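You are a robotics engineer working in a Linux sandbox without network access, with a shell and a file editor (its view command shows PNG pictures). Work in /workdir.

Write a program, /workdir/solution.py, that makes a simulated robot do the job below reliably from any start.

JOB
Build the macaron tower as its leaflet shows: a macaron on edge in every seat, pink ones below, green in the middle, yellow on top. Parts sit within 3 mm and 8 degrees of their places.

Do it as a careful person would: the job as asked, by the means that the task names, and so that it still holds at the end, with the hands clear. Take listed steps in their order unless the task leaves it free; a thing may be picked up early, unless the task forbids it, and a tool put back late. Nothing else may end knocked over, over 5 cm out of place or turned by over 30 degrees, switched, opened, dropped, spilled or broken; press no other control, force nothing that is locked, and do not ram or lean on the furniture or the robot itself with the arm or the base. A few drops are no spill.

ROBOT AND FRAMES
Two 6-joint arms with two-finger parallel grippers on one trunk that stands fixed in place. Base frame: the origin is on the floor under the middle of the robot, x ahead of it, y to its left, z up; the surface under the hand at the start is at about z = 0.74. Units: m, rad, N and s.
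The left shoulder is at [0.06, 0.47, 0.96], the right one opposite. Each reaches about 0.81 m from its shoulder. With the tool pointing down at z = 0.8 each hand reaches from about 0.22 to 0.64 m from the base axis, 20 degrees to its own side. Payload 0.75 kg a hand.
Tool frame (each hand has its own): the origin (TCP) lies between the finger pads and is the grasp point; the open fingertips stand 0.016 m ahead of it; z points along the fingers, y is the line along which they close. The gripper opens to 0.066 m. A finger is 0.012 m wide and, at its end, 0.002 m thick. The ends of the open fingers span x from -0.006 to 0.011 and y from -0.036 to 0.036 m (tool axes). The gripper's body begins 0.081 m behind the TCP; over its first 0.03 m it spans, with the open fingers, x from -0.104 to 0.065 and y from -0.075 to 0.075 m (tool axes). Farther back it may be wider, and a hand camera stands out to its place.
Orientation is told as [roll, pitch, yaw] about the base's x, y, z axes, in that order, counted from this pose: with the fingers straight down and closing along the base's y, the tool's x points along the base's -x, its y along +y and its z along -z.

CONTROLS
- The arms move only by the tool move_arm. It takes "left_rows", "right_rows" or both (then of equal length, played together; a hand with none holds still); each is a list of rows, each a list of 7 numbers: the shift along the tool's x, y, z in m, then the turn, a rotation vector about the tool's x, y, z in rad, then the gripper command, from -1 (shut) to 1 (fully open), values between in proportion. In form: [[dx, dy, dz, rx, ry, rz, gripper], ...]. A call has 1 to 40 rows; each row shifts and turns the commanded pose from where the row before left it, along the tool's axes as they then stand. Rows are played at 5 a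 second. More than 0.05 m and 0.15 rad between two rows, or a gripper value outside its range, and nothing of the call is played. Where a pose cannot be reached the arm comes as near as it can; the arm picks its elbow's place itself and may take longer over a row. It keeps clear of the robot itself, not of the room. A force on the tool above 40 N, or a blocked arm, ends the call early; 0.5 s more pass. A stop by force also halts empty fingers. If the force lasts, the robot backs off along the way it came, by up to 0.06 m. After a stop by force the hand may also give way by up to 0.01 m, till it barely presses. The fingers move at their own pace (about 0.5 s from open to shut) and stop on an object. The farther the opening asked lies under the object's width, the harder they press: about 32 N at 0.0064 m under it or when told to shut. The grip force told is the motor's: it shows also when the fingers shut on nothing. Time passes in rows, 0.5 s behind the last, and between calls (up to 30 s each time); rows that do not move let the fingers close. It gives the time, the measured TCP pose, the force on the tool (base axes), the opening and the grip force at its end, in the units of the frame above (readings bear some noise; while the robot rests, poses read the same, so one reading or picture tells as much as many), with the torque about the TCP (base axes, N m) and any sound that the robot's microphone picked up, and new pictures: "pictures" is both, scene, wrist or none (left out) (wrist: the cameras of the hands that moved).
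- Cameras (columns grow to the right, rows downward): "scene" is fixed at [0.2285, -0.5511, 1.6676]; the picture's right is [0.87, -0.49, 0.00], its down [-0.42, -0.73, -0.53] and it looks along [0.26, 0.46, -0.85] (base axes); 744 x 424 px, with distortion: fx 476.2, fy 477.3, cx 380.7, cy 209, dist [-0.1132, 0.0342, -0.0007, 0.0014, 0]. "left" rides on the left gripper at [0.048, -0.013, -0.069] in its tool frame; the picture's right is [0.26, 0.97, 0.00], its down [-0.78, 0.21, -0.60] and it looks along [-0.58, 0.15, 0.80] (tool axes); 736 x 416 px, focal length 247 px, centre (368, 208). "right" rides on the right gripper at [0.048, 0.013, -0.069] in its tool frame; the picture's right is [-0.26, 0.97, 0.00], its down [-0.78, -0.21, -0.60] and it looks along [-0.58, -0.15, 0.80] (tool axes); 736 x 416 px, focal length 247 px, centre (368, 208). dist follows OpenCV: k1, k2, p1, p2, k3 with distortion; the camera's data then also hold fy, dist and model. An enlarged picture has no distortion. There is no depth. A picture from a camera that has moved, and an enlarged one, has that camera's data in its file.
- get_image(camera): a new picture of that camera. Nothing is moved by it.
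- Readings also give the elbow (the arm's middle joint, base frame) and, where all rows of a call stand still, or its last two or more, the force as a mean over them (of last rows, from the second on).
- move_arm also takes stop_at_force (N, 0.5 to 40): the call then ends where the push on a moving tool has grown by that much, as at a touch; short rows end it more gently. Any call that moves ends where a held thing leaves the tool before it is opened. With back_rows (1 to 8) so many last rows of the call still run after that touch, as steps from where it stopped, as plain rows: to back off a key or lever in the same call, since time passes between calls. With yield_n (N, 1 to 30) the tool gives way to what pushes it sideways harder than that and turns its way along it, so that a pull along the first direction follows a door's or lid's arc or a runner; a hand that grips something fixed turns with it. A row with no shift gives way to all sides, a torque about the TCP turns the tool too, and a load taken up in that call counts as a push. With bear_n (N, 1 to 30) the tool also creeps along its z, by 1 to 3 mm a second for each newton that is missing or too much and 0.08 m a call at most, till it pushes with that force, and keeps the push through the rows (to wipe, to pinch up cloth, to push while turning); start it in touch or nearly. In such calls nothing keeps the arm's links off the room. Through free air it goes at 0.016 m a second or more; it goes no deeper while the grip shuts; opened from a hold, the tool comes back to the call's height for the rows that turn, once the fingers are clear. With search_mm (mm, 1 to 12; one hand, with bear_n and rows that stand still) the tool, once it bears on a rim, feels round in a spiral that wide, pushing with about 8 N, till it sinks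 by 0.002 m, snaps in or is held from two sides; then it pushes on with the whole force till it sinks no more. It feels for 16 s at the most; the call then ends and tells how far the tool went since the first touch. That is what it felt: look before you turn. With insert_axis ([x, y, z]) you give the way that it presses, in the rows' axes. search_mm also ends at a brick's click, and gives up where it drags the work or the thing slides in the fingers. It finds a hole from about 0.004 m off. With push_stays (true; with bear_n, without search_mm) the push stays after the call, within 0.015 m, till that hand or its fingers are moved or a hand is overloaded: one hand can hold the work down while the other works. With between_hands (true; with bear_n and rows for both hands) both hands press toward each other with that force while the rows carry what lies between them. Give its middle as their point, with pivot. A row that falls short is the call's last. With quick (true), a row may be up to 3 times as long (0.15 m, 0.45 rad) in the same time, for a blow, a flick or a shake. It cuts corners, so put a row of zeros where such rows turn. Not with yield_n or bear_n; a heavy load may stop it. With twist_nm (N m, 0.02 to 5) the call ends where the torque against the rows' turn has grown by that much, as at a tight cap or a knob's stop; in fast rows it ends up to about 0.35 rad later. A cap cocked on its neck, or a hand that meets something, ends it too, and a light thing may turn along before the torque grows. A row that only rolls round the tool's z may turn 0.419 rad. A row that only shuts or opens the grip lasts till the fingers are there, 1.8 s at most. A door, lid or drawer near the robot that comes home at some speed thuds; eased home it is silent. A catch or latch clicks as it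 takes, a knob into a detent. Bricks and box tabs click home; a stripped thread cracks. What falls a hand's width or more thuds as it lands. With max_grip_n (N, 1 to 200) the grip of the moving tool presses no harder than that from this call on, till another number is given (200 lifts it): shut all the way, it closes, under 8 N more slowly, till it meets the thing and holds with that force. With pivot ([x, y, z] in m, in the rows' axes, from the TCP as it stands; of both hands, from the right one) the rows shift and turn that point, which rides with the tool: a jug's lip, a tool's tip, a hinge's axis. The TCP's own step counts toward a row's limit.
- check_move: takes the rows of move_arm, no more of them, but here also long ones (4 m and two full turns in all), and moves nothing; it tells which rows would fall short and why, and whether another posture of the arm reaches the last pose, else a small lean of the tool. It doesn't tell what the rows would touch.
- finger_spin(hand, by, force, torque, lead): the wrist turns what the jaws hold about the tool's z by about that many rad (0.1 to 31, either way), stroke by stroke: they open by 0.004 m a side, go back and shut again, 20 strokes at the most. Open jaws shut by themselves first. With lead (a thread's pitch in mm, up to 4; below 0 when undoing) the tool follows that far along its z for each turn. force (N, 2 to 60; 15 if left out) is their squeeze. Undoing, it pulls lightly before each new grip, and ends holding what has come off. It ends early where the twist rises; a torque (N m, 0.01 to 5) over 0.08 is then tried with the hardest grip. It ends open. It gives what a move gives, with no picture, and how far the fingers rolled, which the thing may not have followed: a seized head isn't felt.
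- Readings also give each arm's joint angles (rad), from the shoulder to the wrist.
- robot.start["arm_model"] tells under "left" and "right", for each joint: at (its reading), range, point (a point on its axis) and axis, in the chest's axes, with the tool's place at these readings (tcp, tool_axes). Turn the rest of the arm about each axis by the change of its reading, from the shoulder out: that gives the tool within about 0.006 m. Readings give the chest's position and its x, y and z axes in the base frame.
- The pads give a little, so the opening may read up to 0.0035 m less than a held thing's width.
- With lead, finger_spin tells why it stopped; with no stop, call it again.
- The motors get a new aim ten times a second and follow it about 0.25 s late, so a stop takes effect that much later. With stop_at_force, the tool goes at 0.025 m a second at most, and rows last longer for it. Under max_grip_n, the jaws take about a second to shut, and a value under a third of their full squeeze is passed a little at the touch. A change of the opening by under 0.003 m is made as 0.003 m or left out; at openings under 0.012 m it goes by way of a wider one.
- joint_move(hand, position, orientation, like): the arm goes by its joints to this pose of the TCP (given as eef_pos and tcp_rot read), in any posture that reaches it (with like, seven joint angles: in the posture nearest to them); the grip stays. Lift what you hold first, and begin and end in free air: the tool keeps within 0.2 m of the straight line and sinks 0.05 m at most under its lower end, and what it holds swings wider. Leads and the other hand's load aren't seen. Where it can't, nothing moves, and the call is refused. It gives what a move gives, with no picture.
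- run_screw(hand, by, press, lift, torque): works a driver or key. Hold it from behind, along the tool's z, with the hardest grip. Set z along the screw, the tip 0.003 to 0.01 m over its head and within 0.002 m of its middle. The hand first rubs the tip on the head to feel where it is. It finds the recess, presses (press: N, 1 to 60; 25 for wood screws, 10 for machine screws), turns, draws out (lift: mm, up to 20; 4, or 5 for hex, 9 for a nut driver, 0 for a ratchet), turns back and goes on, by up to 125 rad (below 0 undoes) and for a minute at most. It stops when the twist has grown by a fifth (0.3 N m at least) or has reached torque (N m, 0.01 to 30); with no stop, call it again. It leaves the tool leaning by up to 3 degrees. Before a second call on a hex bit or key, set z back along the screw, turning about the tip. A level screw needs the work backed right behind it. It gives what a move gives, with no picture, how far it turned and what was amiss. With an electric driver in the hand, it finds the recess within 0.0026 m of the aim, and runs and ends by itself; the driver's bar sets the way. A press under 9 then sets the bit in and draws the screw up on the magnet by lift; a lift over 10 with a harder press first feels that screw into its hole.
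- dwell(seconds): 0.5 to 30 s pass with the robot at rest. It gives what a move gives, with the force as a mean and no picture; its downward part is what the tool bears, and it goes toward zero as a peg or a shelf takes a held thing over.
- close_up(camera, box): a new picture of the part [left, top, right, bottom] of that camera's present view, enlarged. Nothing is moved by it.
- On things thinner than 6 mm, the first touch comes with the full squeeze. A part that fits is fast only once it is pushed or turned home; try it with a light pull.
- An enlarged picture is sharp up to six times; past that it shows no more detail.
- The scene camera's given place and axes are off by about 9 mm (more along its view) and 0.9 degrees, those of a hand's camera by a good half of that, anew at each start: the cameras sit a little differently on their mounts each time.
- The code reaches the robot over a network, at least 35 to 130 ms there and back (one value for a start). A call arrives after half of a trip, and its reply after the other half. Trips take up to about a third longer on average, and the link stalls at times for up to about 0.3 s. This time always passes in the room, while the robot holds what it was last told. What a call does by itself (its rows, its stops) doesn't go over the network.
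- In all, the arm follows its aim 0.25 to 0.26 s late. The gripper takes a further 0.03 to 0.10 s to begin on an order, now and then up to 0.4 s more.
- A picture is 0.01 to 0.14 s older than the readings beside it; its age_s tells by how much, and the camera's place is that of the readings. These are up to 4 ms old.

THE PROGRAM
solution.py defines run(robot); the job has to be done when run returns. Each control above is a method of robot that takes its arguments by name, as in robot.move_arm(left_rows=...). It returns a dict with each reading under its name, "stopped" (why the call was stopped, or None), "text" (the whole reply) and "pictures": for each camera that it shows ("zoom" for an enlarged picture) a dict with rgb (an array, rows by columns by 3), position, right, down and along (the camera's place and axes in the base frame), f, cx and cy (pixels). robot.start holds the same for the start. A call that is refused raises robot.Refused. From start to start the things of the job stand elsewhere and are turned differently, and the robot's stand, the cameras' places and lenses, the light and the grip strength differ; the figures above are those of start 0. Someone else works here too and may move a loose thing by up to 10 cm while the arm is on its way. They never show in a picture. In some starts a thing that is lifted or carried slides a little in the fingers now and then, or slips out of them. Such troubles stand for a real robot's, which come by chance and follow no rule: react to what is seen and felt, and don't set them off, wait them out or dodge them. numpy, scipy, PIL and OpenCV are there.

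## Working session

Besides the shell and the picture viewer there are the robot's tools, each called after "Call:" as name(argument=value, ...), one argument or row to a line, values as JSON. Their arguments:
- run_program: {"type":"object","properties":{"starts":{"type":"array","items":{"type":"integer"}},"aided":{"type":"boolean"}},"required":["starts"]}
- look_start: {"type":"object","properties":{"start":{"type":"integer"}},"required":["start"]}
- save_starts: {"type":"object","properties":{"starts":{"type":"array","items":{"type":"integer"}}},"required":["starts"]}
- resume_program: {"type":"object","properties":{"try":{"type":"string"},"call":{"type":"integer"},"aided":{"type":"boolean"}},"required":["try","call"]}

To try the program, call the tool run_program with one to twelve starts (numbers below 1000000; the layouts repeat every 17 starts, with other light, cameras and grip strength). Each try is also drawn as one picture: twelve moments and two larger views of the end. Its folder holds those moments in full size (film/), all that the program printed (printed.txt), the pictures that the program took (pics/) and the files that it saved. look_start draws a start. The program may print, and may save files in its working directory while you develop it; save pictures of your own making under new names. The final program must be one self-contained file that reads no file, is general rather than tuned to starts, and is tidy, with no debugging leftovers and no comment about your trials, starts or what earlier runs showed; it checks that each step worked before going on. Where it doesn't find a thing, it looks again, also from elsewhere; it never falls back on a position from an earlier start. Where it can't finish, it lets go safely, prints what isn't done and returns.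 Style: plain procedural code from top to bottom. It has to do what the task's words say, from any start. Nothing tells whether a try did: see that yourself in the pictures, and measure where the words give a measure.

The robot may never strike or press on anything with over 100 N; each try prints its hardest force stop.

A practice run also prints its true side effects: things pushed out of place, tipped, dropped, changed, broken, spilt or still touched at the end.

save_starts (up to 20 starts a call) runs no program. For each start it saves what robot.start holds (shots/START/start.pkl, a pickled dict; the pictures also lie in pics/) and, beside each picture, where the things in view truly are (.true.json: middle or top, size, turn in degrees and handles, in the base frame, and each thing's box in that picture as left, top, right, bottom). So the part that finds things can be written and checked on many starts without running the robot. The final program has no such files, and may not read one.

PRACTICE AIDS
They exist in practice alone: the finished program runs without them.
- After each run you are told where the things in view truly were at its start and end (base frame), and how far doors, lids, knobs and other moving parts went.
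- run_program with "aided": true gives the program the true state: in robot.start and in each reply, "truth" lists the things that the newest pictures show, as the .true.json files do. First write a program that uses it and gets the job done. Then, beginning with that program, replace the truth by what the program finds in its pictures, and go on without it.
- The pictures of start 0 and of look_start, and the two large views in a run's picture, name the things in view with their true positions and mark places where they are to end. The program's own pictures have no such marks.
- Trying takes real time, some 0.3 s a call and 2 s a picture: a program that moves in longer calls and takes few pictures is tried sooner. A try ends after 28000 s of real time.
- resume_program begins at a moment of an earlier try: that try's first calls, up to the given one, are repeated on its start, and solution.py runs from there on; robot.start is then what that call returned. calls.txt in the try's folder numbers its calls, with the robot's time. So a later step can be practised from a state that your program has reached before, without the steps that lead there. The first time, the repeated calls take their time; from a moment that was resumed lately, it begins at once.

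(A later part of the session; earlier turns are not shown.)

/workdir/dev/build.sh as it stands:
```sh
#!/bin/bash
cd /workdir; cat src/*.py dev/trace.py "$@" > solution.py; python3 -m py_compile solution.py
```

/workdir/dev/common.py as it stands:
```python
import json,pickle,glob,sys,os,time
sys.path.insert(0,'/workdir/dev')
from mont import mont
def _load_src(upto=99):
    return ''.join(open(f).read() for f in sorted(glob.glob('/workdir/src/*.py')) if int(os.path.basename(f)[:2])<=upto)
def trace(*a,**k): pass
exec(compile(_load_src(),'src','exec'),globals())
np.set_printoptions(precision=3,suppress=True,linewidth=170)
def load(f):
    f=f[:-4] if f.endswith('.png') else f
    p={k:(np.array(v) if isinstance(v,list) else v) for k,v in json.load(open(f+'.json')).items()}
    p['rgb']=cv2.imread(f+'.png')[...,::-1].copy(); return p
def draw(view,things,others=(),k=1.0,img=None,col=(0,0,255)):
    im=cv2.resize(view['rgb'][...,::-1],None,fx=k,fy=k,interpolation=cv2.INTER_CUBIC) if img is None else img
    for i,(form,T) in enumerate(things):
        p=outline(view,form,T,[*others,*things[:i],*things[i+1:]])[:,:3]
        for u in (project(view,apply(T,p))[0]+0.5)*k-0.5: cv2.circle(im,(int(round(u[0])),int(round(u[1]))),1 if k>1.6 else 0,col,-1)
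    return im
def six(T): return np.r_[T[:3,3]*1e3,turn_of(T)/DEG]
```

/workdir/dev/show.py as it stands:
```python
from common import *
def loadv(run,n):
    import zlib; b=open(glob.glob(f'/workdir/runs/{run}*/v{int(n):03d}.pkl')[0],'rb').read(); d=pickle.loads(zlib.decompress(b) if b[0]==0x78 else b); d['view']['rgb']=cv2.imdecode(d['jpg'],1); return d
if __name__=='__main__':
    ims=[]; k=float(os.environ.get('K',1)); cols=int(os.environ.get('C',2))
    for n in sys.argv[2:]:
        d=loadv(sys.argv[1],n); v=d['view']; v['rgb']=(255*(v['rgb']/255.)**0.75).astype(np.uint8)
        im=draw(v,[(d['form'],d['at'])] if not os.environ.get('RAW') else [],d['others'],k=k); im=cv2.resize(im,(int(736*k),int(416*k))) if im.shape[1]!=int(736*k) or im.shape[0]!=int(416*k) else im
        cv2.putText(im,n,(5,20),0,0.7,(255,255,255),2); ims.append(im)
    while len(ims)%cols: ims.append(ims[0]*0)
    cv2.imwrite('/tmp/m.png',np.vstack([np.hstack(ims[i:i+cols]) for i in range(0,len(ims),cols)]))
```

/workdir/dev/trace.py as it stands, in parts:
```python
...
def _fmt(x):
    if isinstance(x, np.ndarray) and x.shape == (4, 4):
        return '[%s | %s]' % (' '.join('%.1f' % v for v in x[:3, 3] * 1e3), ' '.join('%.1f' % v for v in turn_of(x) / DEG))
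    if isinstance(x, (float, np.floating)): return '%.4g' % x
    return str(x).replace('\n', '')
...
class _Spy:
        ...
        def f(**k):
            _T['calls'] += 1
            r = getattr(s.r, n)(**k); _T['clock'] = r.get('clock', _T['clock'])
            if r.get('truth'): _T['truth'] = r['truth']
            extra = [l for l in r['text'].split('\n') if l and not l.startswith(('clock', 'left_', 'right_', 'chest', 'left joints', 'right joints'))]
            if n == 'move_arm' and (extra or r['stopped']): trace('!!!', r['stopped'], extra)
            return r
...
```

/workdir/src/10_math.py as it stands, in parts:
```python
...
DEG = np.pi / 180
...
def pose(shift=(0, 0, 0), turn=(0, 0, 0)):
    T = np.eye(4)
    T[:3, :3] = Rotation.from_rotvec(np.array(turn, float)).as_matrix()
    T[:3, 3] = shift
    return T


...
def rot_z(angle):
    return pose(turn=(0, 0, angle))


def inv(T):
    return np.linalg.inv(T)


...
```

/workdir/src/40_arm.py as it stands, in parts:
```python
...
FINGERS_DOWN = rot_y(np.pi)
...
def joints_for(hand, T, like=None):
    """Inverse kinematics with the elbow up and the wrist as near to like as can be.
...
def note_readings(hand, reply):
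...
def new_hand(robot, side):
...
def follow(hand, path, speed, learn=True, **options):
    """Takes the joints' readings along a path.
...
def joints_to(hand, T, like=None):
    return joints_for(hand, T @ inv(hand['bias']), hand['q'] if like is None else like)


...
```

Call:
run_program(
  starts=[1,2,3,4,5,6],
  aided=true,
)

```text
start 1: the program ran to its end; ended at 13 s after 26 calls; force stops 0; side effects: none; picture: runs/019_start1/film.png
truly, at the start (base frame, m): tower base middle [0.379, -0.075, 0.78], turned 71.0 degrees; middle tier middle [0.718, 0.164, 0.774], turned -72.0 degrees; top tier middle [0.673, -0.334, 0.779], turned -107.0 degrees; macaron middle [0.46, 0.226, 0.768], turned -166.0 degrees; macaron middle [0.484, 0.125, 0.768], turned -167.0 degrees; macaron middle [0.517, 0.186, 0.768], turned -166.0 degrees; macaron middle [0.549, 0.247, 0.768], turned -166.0 degrees; macaron middle [0.562, 0.197, 0.768], turned -166.0 degrees; macaron middle [0.465, -0.367, 0.768], turned -176.0 degrees; macaron middle [0.507, -0.312, 0.768], turned -176.0 degrees; macaron middle [0.514, -0.416, 0.768], turned -176.0 degrees; macaron middle [0.56, -0.413, 0.768], turned -176.0 degrees; macaron middle [0.472, 0.175, 0.768], turned -166.0 degrees; macaron middle [0.529, 0.135, 0.768], turned -166.0 degrees; macaron middle [0.574, 0.146, 0.768], turned -166.0 degrees; macaron middle [0.461, -0.315, 0.768], turned -176.0 degrees
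truly, at the end (base frame, m): tower base middle [0.379, -0.075, 0.78], turned 71.0 degrees; middle tier middle [0.718, 0.164, 0.774], turned -72.0 degrees; top tier middle [0.673, -0.334, 0.779], turned -107.0 degrees; macaron middle [0.46, 0.226, 0.768], turned -166.0 degrees; macaron middle [0.484, 0.125, 0.768], turned -167.0 degrees; macaron middle [0.517, 0.186, 0.768], turned -166.0 degrees; macaron middle [0.549, 0.247, 0.768], turned -166.0 degrees; macaron middle [0.562, 0.197, 0.768], turned -166.0 degrees; macaron middle [0.465, -0.367, 0.768], turned -176.0 degrees; macaron middle [0.507, -0.312, 0.768], turned -176.0 degrees; macaron middle [0.514, -0.416, 0.768], turned -176.0 degrees; macaron middle [0.56, -0.413, 0.768], turned -176.0 degrees; macaron middle [0.472, 0.175, 0.768], turned -166.0 degrees; macaron middle [0.529, 0.135, 0.768], turned -166.0 degrees; macaron middle [0.574, 0.146, 0.768], turned -166.0 degrees; macaron middle [0.461, -0.315, 0.768], turned -176.0 degrees
t0 1798465233.7794895
0.5 0.9 every row is in reach
0.5 0.7 every row is in reach
0.5 0.6 every row is in reach
0.5 0.55 every row is in reach
0.5 0.5 every row is in reach
0.5 0.45 every row is in reach
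0.5 0.4 every row is in reach
0.5 0.3 every row is in reach
0.5 0.22 every row is in reach
1.0 0.9 every row is in reach
1.0 0.7 every row is in reach
1.0 0.6 every row is in reach
1.0 0.55 every row is in reach
1.0 0.5 every row is in reach
1.0 0.45 every row is in reach
1.0 0.4 every row is in reach
1.0 0.3 every row is in reach
1.0 0.22 every row is in reach
0.7 True [0.302 0.771 0.673 0.096 1.628 0.502] [0.304 0.76  0.694 0.093 1.608 0.507] []
0.6 True [0.298 0.763 0.583 0.103 1.601 0.502] [0.293 0.714 0.622 0.097 1.575 0.497] []
0.5 True [0.298 0.741 0.508 0.098 1.595 0.499] [0.301 0.701 0.532 0.089 1.574 0.496] []
0.45 True [0.298 0.782 0.43  0.106 1.606 0.503] [0.303 0.74  0.477 0.096 1.581 0.502] []
0.4 True [0.298 0.75  0.402 0.098 1.601 0.502] [0.303 0.701 0.437 0.091 1.576 0.494] []
0.35 True [0.299 0.753 0.311 0.099 1.623 0.499] [0.305 0.712 0.386 0.093 1.575 0.493] []
0.3 True [0.299 0.772 0.241 0.101 1.627 0.505] [0.303 0.7   0.353 0.093 1.565 0.502] []
t1 1798465242.1373115

start 2: the program ran to its end; ended at 15 s after 26 calls; force stops 0; side effects: none; picture: runs/019_start2/film.png
truly, at the start (base frame, m): tower base middle [0.364, -0.013, 0.78], turned -103.0 degrees; middle tier middle [0.694, 0.295, 0.774], turned 144.0 degrees; top tier middle [0.637, -0.168, 0.779], turned -116.0 degrees; macaron middle [0.383, 0.292, 0.768], turned -178.0 degrees; macaron middle [0.386, 0.188, 0.768], turned -179.0 degrees; macaron middle [0.43, 0.242, 0.768], turned -178.0 degrees; macaron middle [0.475, 0.295, 0.768], turned -178.0 degrees; macaron middle [0.476, 0.243, 0.768], turned -178.0 degrees; macaron middle [0.413, -0.266, 0.768], turned 168.0 degrees; macaron middle [0.469, -0.225, 0.768], turned 168.0 degrees; macaron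 middle [0.448, -0.327, 0.768], turned 168.0 degrees; macaron middle [0.493, -0.336, 0.768], turned 168.0 degrees; macaron middle [0.384, 0.24, 0.768], turned -178.0 degrees; macaron middle [0.432, 0.19, 0.768], turned -178.0 degrees; macaron middle [0.478, 0.191, 0.768], turned -178.0 degrees; macaron middle [0.424, -0.215, 0.768], turned 168.0 degrees
truly, at the end (base frame, m): tower base middle [0.364, -0.013, 0.78], turned -103.0 degrees; middle tier middle [0.694, 0.295, 0.774], turned 144.0 degrees; top tier middle [0.637, -0.168, 0.779], turned -116.0 degrees; macaron middle [0.383, 0.292, 0.768], turned -178.0 degrees; macaron middle [0.386, 0.188, 0.768], turned -179.0 degrees; macaron middle [0.43, 0.242, 0.768], turned -178.0 degrees; macaron middle [0.475, 0.295, 0.768], turned -178.0 degrees; macaron middle [0.476, 0.243, 0.768], turned -178.0 degrees; macaron middle [0.413, -0.266, 0.768], turned 168.0 degrees; macaron middle [0.469, -0.225, 0.768], turned 168.0 degrees; macaron middle [0.448, -0.327, 0.768], turned 168.0 degrees; macaron middle [0.493, -0.336, 0.768], turned 168.0 degrees; macaron middle [0.384, 0.24, 0.768], turned -178.0 degrees; macaron middle [0.432, 0.19, 0.768], turned -178.0 degrees; macaron middle [0.478, 0.191, 0.768], turned -178.0 degrees; macaron middle [0.424, -0.215, 0.768], turned 168.0 degrees
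t0 1798465235.7079742
0.5 0.9 every row is in reach
0.5 0.7 every row is in reach
0.5 0.6 every row is in reach
0.5 0.55 every row is in reach
0.5 0.5 every row is in reach
0.5 0.45 every row is in reach
0.5 0.4 every row is in reach
0.5 0.3 every row is in reach
0.5 0.22 every row is in reach
1.0 0.9 every row is in reach
1.0 0.7 every row is in reach
1.0 0.6 every row is in reach
1.0 0.55 every row is in reach
1.0 0.5 every row is in reach
1.0 0.45 every row is in reach
1.0 0.4 every row is in reach
1.0 0.3 every row is in reach
1.0 0.22 every row is in reach
0.7 True [0.308 0.759 0.708 0.099 1.602 0.511] [0.312 0.763 0.692 0.092 1.607 0.516] []
0.6 True [0.296 0.755 0.582 0.103 1.61  0.498] [0.294 0.728 0.584 0.091 1.6   0.495] []
0.5 True [0.296 0.735 0.529 0.097 1.573 0.501] [0.304 0.724 0.496 0.082 1.59  0.505] []
0.45 True [0.297 0.752 0.449 0.1   1.604 0.498] [0.307 0.757 0.429 0.091 1.609 0.5  ] []
0.4 True [0.297 0.742 0.424 0.102 1.583 0.497] [0.309 0.732 0.379 0.087 1.605 0.504] []
0.35 True [0.298 0.76  0.322 0.098 1.617 0.506] [0.31  0.757 0.318 0.084 1.61  0.507] []
0.3 True [0.3   0.737 0.324 0.106 1.599 0.5  ] [0.31  0.734 0.282 0.091 1.61  0.497] []
t1 1798465245.124766

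start 3: the program ran to its end; ended at 13 s after 26 calls; force stops 0; side effects: none; picture: runs/019_start3/film.png
truly, at the start (base frame, m): tower base middle [0.512, -0.006, 0.78], turned -116.0 degrees; middle tier middle [0.744, 0.269, 0.774], turned -1.0 degrees; top tier middle [0.647, -0.24, 0.779], turned -102.0 degrees; macaron middle [0.422, 0.313, 0.768], turned 175.0 degrees; macaron middle [0.413, 0.21, 0.768], turned 175.0 degrees; macaron middle [0.463, 0.257, 0.768], turned 175.0 degrees; macaron middle [0.514, 0.305, 0.768], turned 175.0 degrees; macaron middle [0.509, 0.253, 0.768], turned 175.0 degrees; macaron middle [0.435, -0.268, 0.768], turned 170.0 degrees; macaron middle [0.49, -0.225, 0.768], turned 170.0 degrees; macaron middle [0.472, -0.327, 0.768], turned 170.0 degrees; macaron middle [0.517, -0.335, 0.768], turned 170.0 degrees; macaron middle [0.418, 0.262, 0.768], turned 175.0 degrees; macaron middle [0.459, 0.206, 0.768], turned 175.0 degrees; macaron middle [0.504, 0.201, 0.768], turned 175.0 degrees; macaron middle [0.445, -0.217, 0.768], turned 170.0 degrees
truly, at the end (base frame, m): tower base middle [0.512, -0.006, 0.78], turned -116.0 degrees; middle tier middle [0.744, 0.269, 0.774], turned -1.0 degrees; top tier middle [0.647, -0.24, 0.779], turned -102.0 degrees; macaron middle [0.422, 0.313, 0.768], turned 175.0 degrees; macaron middle [0.413, 0.21, 0.768], turned 175.0 degrees; macaron middle [0.463, 0.257, 0.768], turned 175.0 degrees; macaron middle [0.514, 0.305, 0.768], turned 175.0 degrees; macaron middle [0.509, 0.253, 0.768], turned 175.0 degrees; macaron middle [0.435, -0.268, 0.768], turned 170.0 degrees; macaron middle [0.49, -0.225, 0.768], turned 170.0 degrees; macaron middle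 [0.472, -0.327, 0.768], turned 170.0 degrees; macaron middle [0.517, -0.335, 0.768], turned 170.0 degrees; macaron middle [0.418, 0.262, 0.768], turned 175.0 degrees; macaron middle [0.459, 0.206, 0.768], turned 175.0 degrees; macaron middle [0.504, 0.201, 0.768], turned 175.0 degrees; macaron middle [0.445, -0.217, 0.768], turned 170.0 degrees
t0 1798465235.7217536
0.5 0.9 every row is in reach
0.5 0.7 every row is in reach
0.5 0.6 every row is in reach
0.5 0.55 every row is in reach
0.5 0.5 every row is in reach
0.5 0.45 every row is in reach
0.5 0.4 every row is in reach
0.5 0.3 every row is in reach
0.5 0.22 every row is in reach
1.0 0.9 every row is in reach
1.0 0.7 every row is in reach
1.0 0.6 every row is in reach
1.0 0.55 every row is in reach
1.0 0.5 every row is in reach
1.0 0.45 every row is in reach
1.0 0.4 every row is in reach
1.0 0.3 every row is in reach
1.0 0.22 every row is in reach
0.7 True [0.308 0.757 0.705 0.093 1.611 0.506] [0.311 0.76  0.696 0.089 1.607 0.51 ] []
0.6 True [0.3   0.754 0.58  0.101 1.606 0.5  ] [0.293 0.727 0.592 0.095 1.591 0.495] []
0.5 True [0.299 0.751 0.457 0.102 1.614 0.499] [0.299 0.723 0.505 0.089 1.585 0.499] []
0.45 True [0.299 0.754 0.451 0.094 1.592 0.503] [0.302 0.731 0.48  0.086 1.577 0.501] []
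0.4 True [0.3   0.742 0.396 0.102 1.62  0.501] [0.301 0.721 0.43  0.094 1.594 0.494] []
0.35 True [0.299 0.775 0.354 0.103 1.601 0.498] [0.3   0.752 0.382 0.089 1.577 0.495] []
0.3 True [0.299 0.749 0.321 0.101 1.59  0.5  ] [0.303 0.722 0.33  0.087 1.578 0.503] []
t1 1798465244.101782

start 4: the program ran to its end; ended at 13 s after 26 calls; force stops 0; side effects: none; picture: runs/019_start4/film.png
truly, at the start (base frame, m): tower base middle [0.535, 0.028, 0.78], turned 102.0 degrees; middle tier middle [0.739, 0.259, 0.774], turned 90.0 degrees; top tier middle [0.616, -0.228, 0.779], turned -131.0 degrees; macaron middle [0.384, 0.33, 0.768], turned 169.0 degrees; macaron middle [0.364, 0.228, 0.768], turned 169.0 degrees; macaron middle [0.419, 0.271, 0.768], turned 169.0 degrees; macaron middle [0.474, 0.313, 0.768], turned 169.0 degrees; macaron middle [0.464, 0.262, 0.768], turned 169.0 degrees; macaron middle [0.392, -0.273, 0.768], turned -170.0 degrees; macaron middle [0.428, -0.214, 0.768], turned -170.0 degrees; macaron middle [0.446, -0.316, 0.768], turned -170.0 degrees; macaron middle [0.491, -0.309, 0.768], turned -170.0 degrees; macaron middle [0.374, 0.279, 0.768], turned 169.0 degrees; macaron middle [0.41, 0.22, 0.768], turned 169.0 degrees; macaron middle [0.455, 0.211, 0.768], turned 169.0 degrees; macaron middle [0.383, -0.222, 0.768], turned -170.0 degrees
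truly, at the end (base frame, m): tower base middle [0.535, 0.028, 0.78], turned 102.0 degrees; middle tier middle [0.739, 0.259, 0.774], turned 90.0 degrees; top tier middle [0.616, -0.228, 0.779], turned -131.0 degrees; macaron middle [0.384, 0.33, 0.768], turned 169.0 degrees; macaron middle [0.364, 0.228, 0.768], turned 169.0 degrees; macaron middle [0.419, 0.271, 0.768], turned 169.0 degrees; macaron middle [0.464, 0.262, 0.768], turned 169.0 degrees; macaron middle [0.392, -0.273, 0.768], turned -170.0 degrees; macaron middle [0.428, -0.214, 0.768], turned -170.0 degrees; macaron middle [0.446, -0.316, 0.768], turned -170.0 degrees; macaron middle [0.491, -0.309, 0.768], turned -170.0 degrees; macaron middle [0.374, 0.279, 0.768], turned 169.0 degrees; macaron middle [0.41, 0.22, 0.768], turned 169.0 degrees; macaron middle [0.455, 0.211, 0.768], turned 169.0 degrees; macaron middle [0.383, -0.222, 0.768], turned -170.0 degrees; macaron middle [0.437, -0.265, 0.768], turned -170.0 degrees
t0 1798465249.1980252
0.5 0.9 every row is in reach
0.5 0.7 every row is in reach
0.5 0.6 every row is in reach
0.5 0.55 every row is in reach
0.5 0.5 every row is in reach
0.5 0.45 every row is in reach
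0.5 0.4 every row is in reach
0.5 0.3 every row is in reach
0.5 0.22 every row is in reach
1.0 0.9 every row is in reach
1.0 0.7 every row is in reach
1.0 0.6 every row is in reach
1.0 0.55 every row is in reach
1.0 0.5 every row is in reach
1.0 0.45 every row is in reach
1.0 0.4 every row is in reach
1.0 0.3 every row is in reach
1.0 0.22 every row is in reach
0.7 True [0.303 0.767 0.684 0.096 1.622 0.508] [0.308 0.761 0.694 0.089 1.608 0.511] []
0.6 True [0.299 0.747 0.607 0.1   1.593 0.503] [0.295 0.719 0.61  0.093 1.581 0.493] []
0.5 True [0.299 0.749 0.53  0.102 1.579 0.495] [0.302 0.744 0.505 0.089 1.587 0.49 ] []
0.45 True [0.299 0.761 0.439 0.099 1.607 0.499] [0.304 0.739 0.436 0.084 1.601 0.504] []
0.4 True [0.298 0.734 0.404 0.101 1.587 0.499] [0.305 0.716 0.392 0.09  1.591 0.501] []
0.35 True [0.299 0.763 0.296 0.096 1.627 0.503] [0.307 0.742 0.34  0.086 1.599 0.503] []
0.3 True [0.298 0.761 0.282 0.105 1.625 0.501] [0.306 0.723 0.33  0.092 1.593 0.493] []
t1 1798465257.6503074

start 5: the program ran to its end; ended at 15 s after 26 calls; force stops 0; side effects: none; picture: runs/019_start5/film.png
truly, at the start (base frame, m): tower base middle [0.422, 0.065, 0.78], turned 63.0 degrees; middle tier middle [0.758, 0.362, 0.774], turned -45.0 degrees; top tier middle [0.661, -0.202, 0.779], turned 88.0 degrees; macaron middle [0.493, 0.401, 0.768], turned 176.0 degrees; macaron middle [0.486, 0.297, 0.768], turned 176.0 degrees; macaron middle [0.535, 0.346, 0.768], turned 176.0 degrees; macaron middle [0.585, 0.395, 0.768], turned 176.0 degrees; macaron middle [0.581, 0.343, 0.768], turned 176.0 degrees; macaron middle [0.464, -0.233, 0.768], turned 175.0 degrees; macaron middle [0.514, -0.185, 0.768], turned 175.0 degrees; macaron middle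 [0.505, -0.288, 0.768], turned 175.0 degrees; macaron middle [0.551, -0.292, 0.768], turned 175.0 degrees; macaron middle [0.489, 0.349, 0.768], turned 176.0 degrees; macaron middle [0.532, 0.294, 0.768], turned 176.0 degrees; macaron middle [0.578, 0.291, 0.768], turned 176.0 degrees; macaron middle [0.468, -0.181, 0.768], turned 175.0 degrees
truly, at the end (base frame, m): tower base middle [0.422, 0.065, 0.78], turned 63.0 degrees; middle tier middle [0.758, 0.362, 0.774], turned -45.0 degrees; top tier middle [0.661, -0.202, 0.779], turned 88.0 degrees; macaron middle [0.493, 0.401, 0.768], turned 176.0 degrees; macaron middle [0.486, 0.297, 0.768], turned 176.0 degrees; macaron middle [0.535, 0.346, 0.768], turned 176.0 degrees; macaron middle [0.585, 0.395, 0.768], turned 176.0 degrees; macaron middle [0.581, 0.343, 0.768], turned 176.0 degrees; macaron middle [0.464, -0.233, 0.768], turned 175.0 degrees; macaron middle [0.514, -0.185, 0.768], turned 175.0 degrees; macaron middle [0.505, -0.288, 0.768], turned 175.0 degrees; macaron middle [0.551, -0.292, 0.768], turned 175.0 degrees; macaron middle [0.489, 0.349, 0.768], turned 176.0 degrees; macaron middle [0.532, 0.294, 0.768], turned 176.0 degrees; macaron middle [0.578, 0.291, 0.768], turned 176.0 degrees; macaron middle [0.468, -0.181, 0.768], turned 175.0 degrees
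t0 1798465235.7237055
0.5 0.9 every row is in reach
0.5 0.7 every row is in reach
0.5 0.6 every row is in reach
0.5 0.55 every row is in reach
0.5 0.5 every row is in reach
0.5 0.45 every row is in reach
0.5 0.4 every row is in reach
0.5 0.3 every row is in reach
0.5 0.22 every row is in reach
1.0 0.9 every row is in reach
1.0 0.7 every row is in reach
1.0 0.6 every row is in reach
1.0 0.55 every row is in reach
1.0 0.5 every row is in reach
1.0 0.45 every row is in reach
1.0 0.4 every row is in reach
1.0 0.3 every row is in reach
1.0 0.22 every row is in reach
0.7 True [0.307 0.771 0.677 0.096 1.629 0.509] [0.313 0.761 0.692 0.086 1.606 0.515] []
0.6 True [0.293 0.755 0.6   0.103 1.589 0.5  ] [0.297 0.715 0.615 0.089 1.572 0.497] []
0.5 True [0.294 0.744 0.516 0.099 1.588 0.501] [0.307 0.71  0.515 0.081 1.578 0.502] []
0.45 True [0.304 0.762 0.437 0.097 1.599 0.5  ] [0.311 0.741 0.455 0.086 1.586 0.499] []
0.4 True [0.304 0.753 0.394 0.099 1.605 0.502] [0.303 0.711 0.412 0.089 1.586 0.502] []
0.35 True [0.299 0.758 0.28  0.103 1.634 0.501] [0.301 0.71  0.365 0.087 1.582 0.496] []
0.3 True [0.299 0.742 0.301 0.1   1.596 0.502] [0.307 0.706 0.358 0.082 1.562 0.499] []
t1 1798465245.4203954

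start 6: the program ran to its end; ended at 13 s after 26 calls; force stops 0; side effects: none; picture: runs/019_start6/film.png
truly, at the start (base frame, m): tower base middle [0.556, -0.035, 0.78], turned 112.0 degrees; middle tier middle [0.775, 0.236, 0.774], turned -98.0 degrees; top tier middle [0.684, -0.322, 0.779], turned 69.0 degrees; macaron middle [0.454, 0.29, 0.768], turned 180.0 degrees; macaron middle [0.454, 0.186, 0.768], turned 180.0 degrees; macaron middle [0.5, 0.238, 0.768], turned 180.0 degrees; macaron middle [0.546, 0.29, 0.768], turned 180.0 degrees; macaron middle [0.546, 0.238, 0.768], turned 180.0 degrees; macaron middle [0.407, -0.287, 0.768], turned 158.0 degrees; macaron middle [0.469, -0.256, 0.768], turned 158.0 degrees; macaron middle [0.43, -0.352, 0.768], turned 158.0 degrees; macaron middle [0.473, -0.369, 0.768], turned 158.0 degrees; macaron middle [0.454, 0.238, 0.768], turned 180.0 degrees; macaron middle [0.5, 0.186, 0.768], turned 180.0 degrees; macaron middle [0.546, 0.186, 0.768], turned 180.0 degrees; macaron middle [0.426, -0.239, 0.768], turned 158.0 degrees
truly, at the end (base frame, m): tower base middle [0.556, -0.035, 0.78], turned 112.0 degrees; middle tier middle [0.775, 0.236, 0.774], turned -98.0 degrees; top tier middle [0.684, -0.322, 0.779], turned 69.0 degrees; macaron middle [0.454, 0.29, 0.768], turned 180.0 degrees; macaron middle [0.454, 0.186, 0.768], turned 180.0 degrees; macaron middle [0.5, 0.238, 0.768], turned 180.0 degrees; macaron middle [0.546, 0.29, 0.768], turned 180.0 degrees; macaron middle [0.546, 0.238, 0.768], turned 180.0 degrees; macaron middle [0.407, -0.287, 0.768], turned 158.0 degrees; macaron middle [0.469, -0.256, 0.768], turned 158.0 degrees; macaron middle [0.43,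 -0.352, 0.768], turned 158.0 degrees; macaron middle [0.473, -0.369, 0.768], turned 158.0 degrees; macaron middle [0.454, 0.238, 0.768], turned 180.0 degrees; macaron middle [0.5, 0.186, 0.768], turned 180.0 degrees; macaron middle [0.546, 0.186, 0.768], turned 180.0 degrees; macaron middle [0.426, -0.239, 0.768], turned 158.0 degrees
t0 1798465247.4067705
0.5 0.9 every row is in reach
0.5 0.7 every row is in reach
0.5 0.6 every row is in reach
0.5 0.55 every row is in reach
0.5 0.5 every row is in reach
0.5 0.45 every row is in reach
0.5 0.4 every row is in reach
0.5 0.3 every row is in reach
0.5 0.22 every row is in reach
1.0 0.9 every row is in reach
1.0 0.7 every row is in reach
1.0 0.6 every row is in reach
1.0 0.55 every row is in reach
1.0 0.5 every row is in reach
1.0 0.45 every row is in reach
1.0 0.4 every row is in reach
1.0 0.3 every row is in reach
1.0 0.22 every row is in reach
0.7 True [0.31  0.76  0.687 0.096 1.62  0.506] [0.313 0.762 0.685 0.092 1.613 0.509] []
0.6 True [0.294 0.746 0.616 0.102 1.584 0.5  ] [0.294 0.726 0.598 0.095 1.587 0.494] []
0.5 True [0.297 0.768 0.474 0.099 1.603 0.501] [0.304 0.752 0.488 0.089 1.594 0.5  ] []
0.45 True [0.298 0.765 0.433 0.1   1.615 0.5  ] [0.307 0.725 0.455 0.093 1.602 0.496] []
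0.4 True [0.298 0.786 0.319 0.104 1.652 0.502] [0.307 0.716 0.413 0.092 1.593 0.498] []
0.35 True [0.297 0.753 0.347 0.104 1.604 0.495] [0.308 0.7   0.409 0.087 1.57  0.493] []
0.3 True [0.308 0.739 0.308 0.091 1.595 0.506] [0.309 0.698 0.344 0.085 1.568 0.502] []
t1 1798465256.0289922
```

```bash
cd /workdir/dev && cat > ck.py <<'EOF'
from show import *
class U(pickle.Unpickler):
    def persistent_load(s, p):
        p = p.split()
        return None if p[0] == 'robot' else np.zeros((int(p[1]), int(p[2]), 3), np.uint8) if p[0] == 'img' else globals()[p[0]][p[1]]
def cks(run): return {int(f[-8:-4]):U(open(f,'rb')).load() for f in sorted(glob.glob(f'/workdir/runs/{run}*/ck*.pkl'))}
if __name__=='__main__':
  for side in (0,1):
    for run in sys.argv[1:]:
      for n,w in cks(run).items():
        h=w['hands'][side]; j=np.delete(h['reply'][h['side']+'_joint angles'],2)*np.where([1,0,0,1,0,1],-h['sign'],1)
        print(n,h['side'],(h['lag'].T*1e3).round().astype(int).tolist(),'bias',six(h['bias']).round(1),'q-j',((h['q']-j)*1e3).round(1))
EOF
python3 ck.py 015 016 018
```

```text
0 left [[0, 9, -5, 0, 2, 0], [5, 13, 8, 3, 3, 5]] bias [0. 0. 0. 0. 0. 0.] q-j [-0.  -1.7  2.4 -0.1 -1.1 -0.9]
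10 left [[8, 1, 9, -19, -2, 13], [5, 13, 8, 3, 3, 5]] bias [0. 0. 0. 0. 0. 0.] q-j [ 0.1 -1.1  3.2  0.7 -1.2 -3.3]
18 left [[9, 5, 2, -15, -10, 15], [5, 13, 8, 3, 3, 5]] bias [ 0.  -0.   0.3  0.7 -0.4  1.1] q-j [ 0.  -2.5  1.7  0.2  0.5 -1.6]
54 left [[5, 10, -6, -16, -4, 12], [6, 9, 5, 2, 4, 6]] bias [ 0.3  0.  -0.2  0.1  0.4  0.1] q-j [-0.9 -3.   1.7  1.5 -0.9 -0.4]
54 left [[5, 10, -6, -16, -4, 12], [6, 9, 5, 2, 4, 6]] bias [ 0.3  0.  -0.2  0.1  0.4  0.1] q-j [-0.9 -3.   1.7  1.5 -0.9 -0.4]
84 left [[-1, 14, -12, 0, 8, 0], [6, 13, 5, 1, 1, 6]] bias [ 0.3 -0.1 -0.4  0.1 -0.2  0.1] q-j [-3.5  0.9 -1.3  0.5  6.2 -4.7]
117 left [[-2, 16, -11, -4, 8, 3], [5, 14, 4, 1, 0, 3]] bias [ 0.3  0.2 -0.2  0.1  0.2  0.1] q-j [ 0.3 -1.3  1.1 -1.5  0.4  0.5]
148 left [[-1, 9, -2, 1, 1, 0], [5, 13, 7, 3, 2, 4]] bias [ 0.3  0.  -0.4  0.2 -0.2  0.2] q-j [-2.3  0.2 -2.3 -0.3  6.  -3.3]
176 left [[-2, 14, -10, -4, 6, 0], [5, 13, 7, 2, 1, 5]] bias [ 0.3  0.2 -0.2  0.1  0.2  0.1] q-j [ 0.1 -0.8 -2.3 -2.3  3.7  0.1]
204 left [[8, 5, -2, -19, -7, 20], [5, 14, 6, 2, 2, 6]] bias [ 0.4 -0.1 -0.5  0.1 -0.1  0.1] q-j [ 0.9 -1.9  2.3 -1.5 -1.6 -1. ]
233 left [[8, 5, -2, -19, -7, 20], [5, 14, 6, 2, 2, 6]] bias [ 0.4 -0.1 -0.5  0.1 -0.1  0.1] q-j [ 0.9 -1.9  2.3 -1.5 -1.6 -1. ]
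265 left [[8, 5, -2, -19, -7, 20], [5, 14, 6, 2, 2, 6]] bias [ 0.4 -0.1 -0.5  0.1 -0.1  0.1] q-j [ 0.9 -1.9  2.3 -1.5 -1.6 -1. ]
295 left [[8, 5, -2, -19, -7, 20], [5, 14, 6, 2, 2, 6]] bias [ 0.4 -0.1 -0.5  0.1 -0.1  0.1] q-j [ 0.9 -1.9  2.3 -1.5 -1.6 -1. ]
324 left [[8, 5, -2, -19, -7, 20], [5, 14, 6, 2, 2, 6]] bias [ 0.4 -0.1 -0.5  0.1 -0.1  0.1] q-j [ 0.9 -1.9  2.3 -1.5 -1.6 -1. ]
370 left [[9, 5, 5, -19, -11, 9], [6, 14, 8, 2, 4, 3]] bias [ 0.  -0.1  1.1  0.6  0.1  0.8] q-j [ 0.  -2.7  2.4  2.  -0.3 -1.4]
400 left [[-1, 16, -13, -2, 7, -2], [5, 14, 7, 1, 2, 6]] bias [ 0.  -0.   0.   0.1  0.   0.4] q-j [ 1.  -3.7  3.5  0.9 -0.6 -0.8]
431 left [[1, 13, -5, -3, 4, 3], [5, 14, 8, 4, 2, 7]] bias [-0.   0.4 -0.7  0.   0.2  1.2] q-j [ 0.4 -0.4  2.5 -1.8  1.  -0.1]
463 left [[11, 1, 1, -17, -3, 11], [5, 15, 6, 2, 2, 6]] bias [-0.   0.6 -0.1 -0.1 -0.3  1.3] q-j [-1.8 -2.6  1.7  1.6 -0.7 -2.6]
497 left [[11, 1, 1, -17, -3, 11], [5, 15, 6, 2, 2, 6]] bias [-0.   0.6 -0.1 -0.1 -0.3  1.3] q-j [-1.8 -2.6  1.7  1.6 -0.7 -2.6]
524 left [[11, 1, 1, -17, -3, 11], [5, 15, 6, 2, 2, 6]] bias [-0.   0.6 -0.1 -0.1 -0.3  1.3] q-j [-1.8 -2.6  1.7  1.6 -0.7 -2.6]
555 left [[11, 1, 1, -17, -3, 11], [5, 15, 6, 2, 2, 6]] bias [-0.   0.6 -0.1 -0.1 -0.3  1.3] q-j [-1.8 -2.6  1.7  1.6 -0.7 -2.6]
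601 left [[13, 7, 6, -17, -2, 19], [5, 14, 7, 2, 2, 6]] bias [ 0.   0.6 -0.8 -0.1  0.2  0.1] q-j [-0.9 -1.6  2.7 -0.3 -0.3  0.3]
641 left [[4, 12, 12, -20, -13, 9], [7, 15, 8, 1, 2, 6]] bias [ 0.6  0.6  0.2  0.1 -0.2  0.4] q-j [-0.6 -0.8  2.2 -0.4 -1.9  0.1]
671 left [[4, 12, 12, -20, -13, 9], [7, 15, 8, 1, 2, 6]] bias [ 0.6  0.6  0.2  0.1 -0.2  0.4] q-j [-0.6 -0.8  2.2 -0.4 -1.9  0.1]
0 right [[0, 9, -5, 0, 2, 0], [5, 13, 8, 3, 3, 5]] bias [0. 0. 0. 0. 0. 0.] q-j [-1.6 -2.7  4.2  0.9 -1.9  0.2]
10 right [[-2, 4, 4, 15, -2, -6], [5, 13, 8, 3, 3, 5]] bias [0. 0. 0. 0. 0. 0.] q-j [-2.3 -1.5  2.8  1.3 -2.6 -0.2]
18 right [[0, 4, 0, 14, -4, -1], [5, 13, 8, 3, 3, 5]] bias [-0.   0.   1.1  1.7 -1.9 -2.3] q-j [ 0.2 -2.   1.7 -0.8 -0.7  0.3]
54 right [[0, 4, 0, 14, -4, -1], [5, 13, 8, 3, 3, 5]] bias [-0.   0.   1.1  1.7 -1.9 -2.3] q-j [ 0.2 -2.   1.7 -0.8 -0.7  0.3]
54 right [[0, 4, 0, 14, -4, -1], [5, 13, 8, 3, 3, 5]] bias [-0.   0.   1.1  1.7 -1.9 -2.3] q-j [ 0.2 -2.   1.7 -0.8 -0.7  0.3]
84 right [[0, 4, 0, 14, -4, -1], [5, 13, 8, 3, 3, 5]] bias [-0.   0.   1.1  1.7 -1.9 -2.3] q-j [ 0.2 -2.   1.7 -0.8 -0.7  0.3]
117 right [[0, 4, 0, 14, -4, -1], [5, 13, 8, 3, 3, 5]] bias [-0.   0.   1.1  1.7 -1.9 -2.3] q-j [ 0.2 -2.   1.7 -0.8 -0.7  0.3]
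148 right [[0, 4, 0, 14, -4, -1], [5, 13, 8, 3, 3, 5]] bias [-0.   0.   1.1  1.7 -1.9 -2.3] q-j [ 0.2 -2.   1.7 -0.8 -0.7  0.3]
176 right [[0, 4, 0, 14, -4, -1], [5, 13, 8, 3, 3, 5]] bias [-0.   0.   1.1  1.7 -1.9 -2.3] q-j [ 0.2 -2.   1.7 -0.8 -0.7  0.3]
204 right [[0, 4, 0, 14, -4, -1], [5, 13, 8, 3, 3, 5]] bias [-0.   0.   1.1  1.7 -1.9 -2.3] q-j [ 0.2 -2.   1.7 -0.8 -0.7  0.3]
233 right [[0, 15, -8, 0, 9, -3], [7, 13, 5, 2, 1, 7]] bias [-0.2 -0.3 -0.4  1.3 -1.4 -3.8] q-j [-0.   2.5 -7.9 -1.1  3.6 -0.5]
265 right [[1, 12, -7, -5, 5, 3], [7, 12, 7, 3, 2, 7]] bias [-0.3 -0.7  2.6  1.8  1.2 -3.2] q-j [ 1.8  4.7 -9.4  2.9  2.   0.7]
295 right [[1, 17, -14, 1, 11, 0], [6, 15, 4, 2, 0, 5]] bias [-0.3 -0.7  1.2  0.3 -2.3 -3.3] q-j [-0.8  0.2 -2.9  0.  -0.2 -0.3]
324 right [[5, 0, 8, 13, -8, 6], [6, 12, 8, 4, 3, 6]] bias [-0.3 -0.3  2.3 -0.8 -1.7 -3.4] q-j [ 1.1 -1.3  3.1 -0.4 -0.   2.2]
370 right [[-4, -3, 11, 13, -1, -5], [6, 12, 8, 4, 3, 6]] bias [-0.3 -0.3  3.   1.1 -2.2 -3.6] q-j [-0.5 -1.6  1.2 -1.5 -0.3  0.7]
400 right [[-4, -3, 11, 13, -1, -5], [6, 12, 8, 4, 3, 6]] bias [-0.3 -0.3  3.   1.1 -2.2 -3.6] q-j [-0.5 -1.6  1.2 -1.5 -0.3  0.7]
431 right [[-4, -3, 11, 13, -1, -5], [6, 12, 8, 4, 3, 6]] bias [-0.3 -0.3  3.   1.1 -2.2 -3.6] q-j [-0.5 -1.6  1.2 -1.5 -0.3  0.7]
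463 right [[-4, -3, 11, 13, -1, -5], [6, 12, 8, 4, 3, 6]] bias [-0.3 -0.3  3.   1.1 -2.2 -3.6] q-j [-0.5 -1.6  1.2 -1.5 -0.3  0.7]
497 right [[1, 23, -17, 1, 12, 1], [6, 13, 7, 1, 2, 3]] bias [-0.2 -0.4  0.4  1.8 -0.9 -1.9] q-j [  0.1   6.4 -13.2  -0.4   4.5  -0.2]
524 right [[1, 19, -23, -2, 15, 5], [6, 12, 6, 2, 2, 4]] bias [-0.3 -0.7  2.6  1.4  1.7 -2.9] q-j [  2.5   5.6 -10.8   2.1   2.3   1.8]
555 right [[-3, 4, 3, 12, -7, -7], [6, 13, 4, 3, 1, 4]] bias [-0.4 -0.5  1.6 -0.2 -2.3 -2.4] q-j [-0.2 -3.1  3.2 -0.8 -0.8 -0.8]
601 right [[8, 7, 2, 11, -1, 4], [5, 12, 5, 1, 4, 4]] bias [-0.9 -0.5 -1.7  1.  -1.9 -3.1] q-j [-0.8 -3.4  2.4 -0.4 -2.5  1.7]
641 right [[8, 7, 2, 11, -1, 4], [5, 12, 5, 1, 4, 4]] bias [-0.9 -0.5 -1.7  1.  -1.9 -3.1] q-j [-0.8 -3.4  2.4 -0.4 -2.5  1.7]
671 right [[-3, 28, -19, 1, 10, -1], [5, 10, 4, 3, 2, 4]] bias [-1.2 -0.4  0.3 -0.4 -2.4 -2.8] q-j [-0.5 -0.1 -0.6 -1.3 -0.7 -1.2]
```

```bash
cd /workdir && cat > dev/e11.py <<'EOF'
def run(robot):
    for side in ('right', 'left'):
        hand = new_hand(robot, side)
        P = pose((*hand['shoulder'][:2], 1.0)) @ rot_z(-hand['sign'] * 65 * DEG) @ pose((0.26, 0, 0)) @ FINGERS_DOWN
        r = robot.joint_move(hand=side, position=P[:3, 3].tolist(), orientation=Rotation.from_matrix((P @ FINGERS_DOWN)[:3, :3]).as_euler('xyz').tolist())
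        print(r['text'][:700])
        note_readings(hand, r); hand['command'] = P
        print('after joint_move', _fmt(inv(P) @ hand['read']), (hand['q'] - joints_for(hand, P, hand['q'])) * 1e3)
        for az, rad, z, yaw in ((10, .26, 1.0, 0), (30, .4, 1.0, 60), (60, .55, 0.95, -60), (60, .4, .9, 90), (10, .55, .95, 0), (10, 0.26, 1.0, 0), (65, .26, 1.0, 0)):
            T = pose((*hand['shoulder'][:2], z)) @ rot_z(-hand['sign'] * az * DEG) @ pose((rad, 0, 0)) @ rot_z(yaw * DEG) @ FINGERS_DOWN
            q = joints_to(hand, T); offs = []
            for s in (1, -1):
                follow(hand, [q + s * 0.03, q], 0.2); offs.append(hand['q'] - joints_for(hand, hand['command'], q))
            print(az, rad, z, yaw, 'sag', (np.mean(offs, 0) * 1e3).round(), 'fric', ((offs[0] - offs[1]) * 500).round())
EOF
dev/build.sh dev/e11.py
```

```text
(no output)
```

Call:
run_program(
  starts=[4],
  aided=true,
)

```text
start 4: the program ran to its end; ended at 72 s after 30 calls; force stops 0; side effects: none; picture: runs/020_start4/film.png
truly, at the start (base frame, m): tower base middle [0.535, 0.028, 0.78], turned 102.0 degrees; middle tier middle [0.739, 0.259, 0.774], turned 90.0 degrees; top tier middle [0.616, -0.228, 0.779], turned -131.0 degrees; macaron middle [0.384, 0.33, 0.768], turned 169.0 degrees; macaron middle [0.364, 0.228, 0.768], turned 169.0 degrees; macaron middle [0.419, 0.271, 0.768], turned 169.0 degrees; macaron middle [0.474, 0.313, 0.768], turned 169.0 degrees; macaron middle [0.464, 0.262, 0.768], turned 169.0 degrees; macaron middle [0.392, -0.273, 0.768], turned -170.0 degrees; macaron middle [0.428, -0.214, 0.768], turned -170.0 degrees; macaron middle [0.446, -0.316, 0.768], turned -170.0 degrees; macaron middle [0.491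, -0.309, 0.768], turned -170.0 degrees; macaron middle [0.374, 0.279, 0.768], turned 169.0 degrees; macaron middle [0.41, 0.22, 0.768], turned 169.0 degrees; macaron middle [0.455, 0.211, 0.768], turned 169.0 degrees; macaron middle [0.383, -0.222, 0.768], turned -170.0 degrees
truly, at the end (base frame, m): tower base middle [0.535, 0.028, 0.78], turned 102.0 degrees; middle tier middle [0.739, 0.259, 0.774], turned 90.0 degrees; top tier middle [0.616, -0.228, 0.779], turned -131.0 degrees; macaron middle [0.384, 0.33, 0.768], turned 169.0 degrees; macaron middle [0.364, 0.228, 0.768], turned 169.0 degrees; macaron middle [0.419, 0.271, 0.768], turned 169.0 degrees; macaron middle [0.474, 0.313, 0.768], turned 169.0 degrees; macaron middle [0.464, 0.262, 0.768], turned 169.0 degrees; macaron middle [0.392, -0.273, 0.768], turned -170.0 degrees; macaron middle [0.428, -0.214, 0.768], turned -170.0 degrees; macaron middle [0.446, -0.316, 0.768], turned -170.0 degrees; macaron middle [0.491, -0.309, 0.768], turned -170.0 degrees; macaron middle [0.374, 0.279, 0.768], turned 169.0 degrees; macaron middle [0.41, 0.22, 0.768], turned 169.0 degrees; macaron middle [0.455, 0.211, 0.768], turned 169.0 degrees; macaron middle [0.383, -0.222, 0.768], turned -170.0 degrees
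, 0.02]
left_opening: 0.066
left_gripper_force: 0.1
left_joint angles: [1.054, 0.288, 0.0, 1.143, 0.002, 1.733, 1.049]
left_elbow: [0.13, 0.3461, 1.231]
right_eef_pos: [0.1713, -0.235, 0.9953]
right_tcp_rot: [-0.002, 0.021, 1.124]
right_force: [2.0, 3.6, 1.1]
right_ft_torque: [-0.05, 0.04, -0.12]
right_opening: 0.066
right_gripper_force: 0.0
right_joint angles: [1.129, -0.286, 0.0, 2.091, -0.002, 1.358, 0.005]
right_elbow: [0.0479, -0.4949, 1.2649]
chest position: [0.0001, 0.0001, 0.96]
chest axes: [[1.0, 0.0, 0.0], [0.0, 1.0, 0.0], [0.0, 0.0, 1.0]]
after joint_move [0.1 -1.5 4.7 | 0.1 1.2 0.6] [-4.366 17.398  0.633 -1.915  2.981  6.503]
10 0.26 1.0 0 sag [-2.  8.  6. -0.  3. -1.] fric [ 6.  8. 11.  3. -1.  5.]
30 0.4 1.0 60 sag [ 1. 20.  6. -2.  2.  1.] fric [ 8. 11.  9.  2.  2. 11.]
60 0.55 0.95 -60 sag [  1. -11.  13.  -1. -10.   3.] fric [ -1.  11. -13.   1.  10.  -3.]
60 0.4 0.9 90 sag [ 2. -2. -3. -3. -6. -2.] fric [-2.  2.  3.  3.  6.  2.]
10 0.55 0.95 0 sag [  6.   5.  33.  20. -21.   1.] fric [-1. 14.  6.  4.  5.  4.]
10 0.26 1.0 0 sag [ -1.  -2.  27.  19. -24. -10.] fric [9. 9. 8. 2. 1. 9.]
65 0.26 1.0 0 sag [ 14.  -5.  17.  -2. -20.   7.] fric [5. 9. 8. 2. 3. 7.]
clock: 37.5
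left_eef_pos: [0.1712, 0.2347, 0.9955]
left_tcp_rot: [0.0, 0.016, -1.122]
left_force: [3.1, -5.1, 1.3]
left_ft_torque: [0.05, 0.05, 0.03]
left_opening: 0.066
left_gripper_force: 0.0
left_joint angles: [1.129, -0.29, 0.0, 2.093, 0.0, 1.354, 0.007]
left_elbow: [0.048, 0.496, 1.265]
right_eef_pos: [0.1688, -0.2334, 0.9984]
right_tcp_rot: [0.004, 0.005, 1.135]
right_force: [0.4, 0.2, 2.2]
right_ft_torque: [0.02, -0.07, 0.07]
right_opening: 0.066
right_gripper_force: 0.1
right_joint angles: [1.136, -0.297, 0.0, 2.091, 0.003, 1.354, 0.002]
right_elbow: [0.0471, -0.4981, 1.264]
chest position: [0.0001, 0.0001, 0.96]
chest axes: [[1.0, 0.0, 0.0], [0.0, 1.0, 0.0], [0.0, 0.0, 1.0]]
after joint_move [-0.3 1.2 4.5 | 0.0 0.9 -0.7] [ 4.73  15.239  1.835 -0.127 -1.075 -7.706]
10 0.26 1.0 0 sag [-0. 11.  8. -1. -2. -1.] fric [ 5.  6. 13.  2.  0.  7.]
30 0.4 1.0 60 sag [-4. 20.  6.  4.  0. -7.] fric [ 3. 11. 11.  2.  3.  6.]
60 0.55 0.95 -60 sag [ 2. 22. 14. -1. -1.  2.] fric [-0. 15.  5.  5.  6.  3.]
60 0.4 0.9 90 sag [-3. 15.  7. -2.  2. -1.] fric [ 2.  8. 10.  3.  4.  4.]
10 0.55 0.95 0 sag [ 1. 19. 19. -1. -4. -1.] fric [ 2. 16.  9.  2.  3.  7.]
10 0.26 1.0 0 sag [-5.  8. 10. -1.  1. -4.] fric [ 7.  4. 11.  1.  4.  9.]
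65 0.26 1.0 0 sag [-6.  9.  9. -0.  3. -7.] fric [5. 6. 9. 3. 5. 7.]
```

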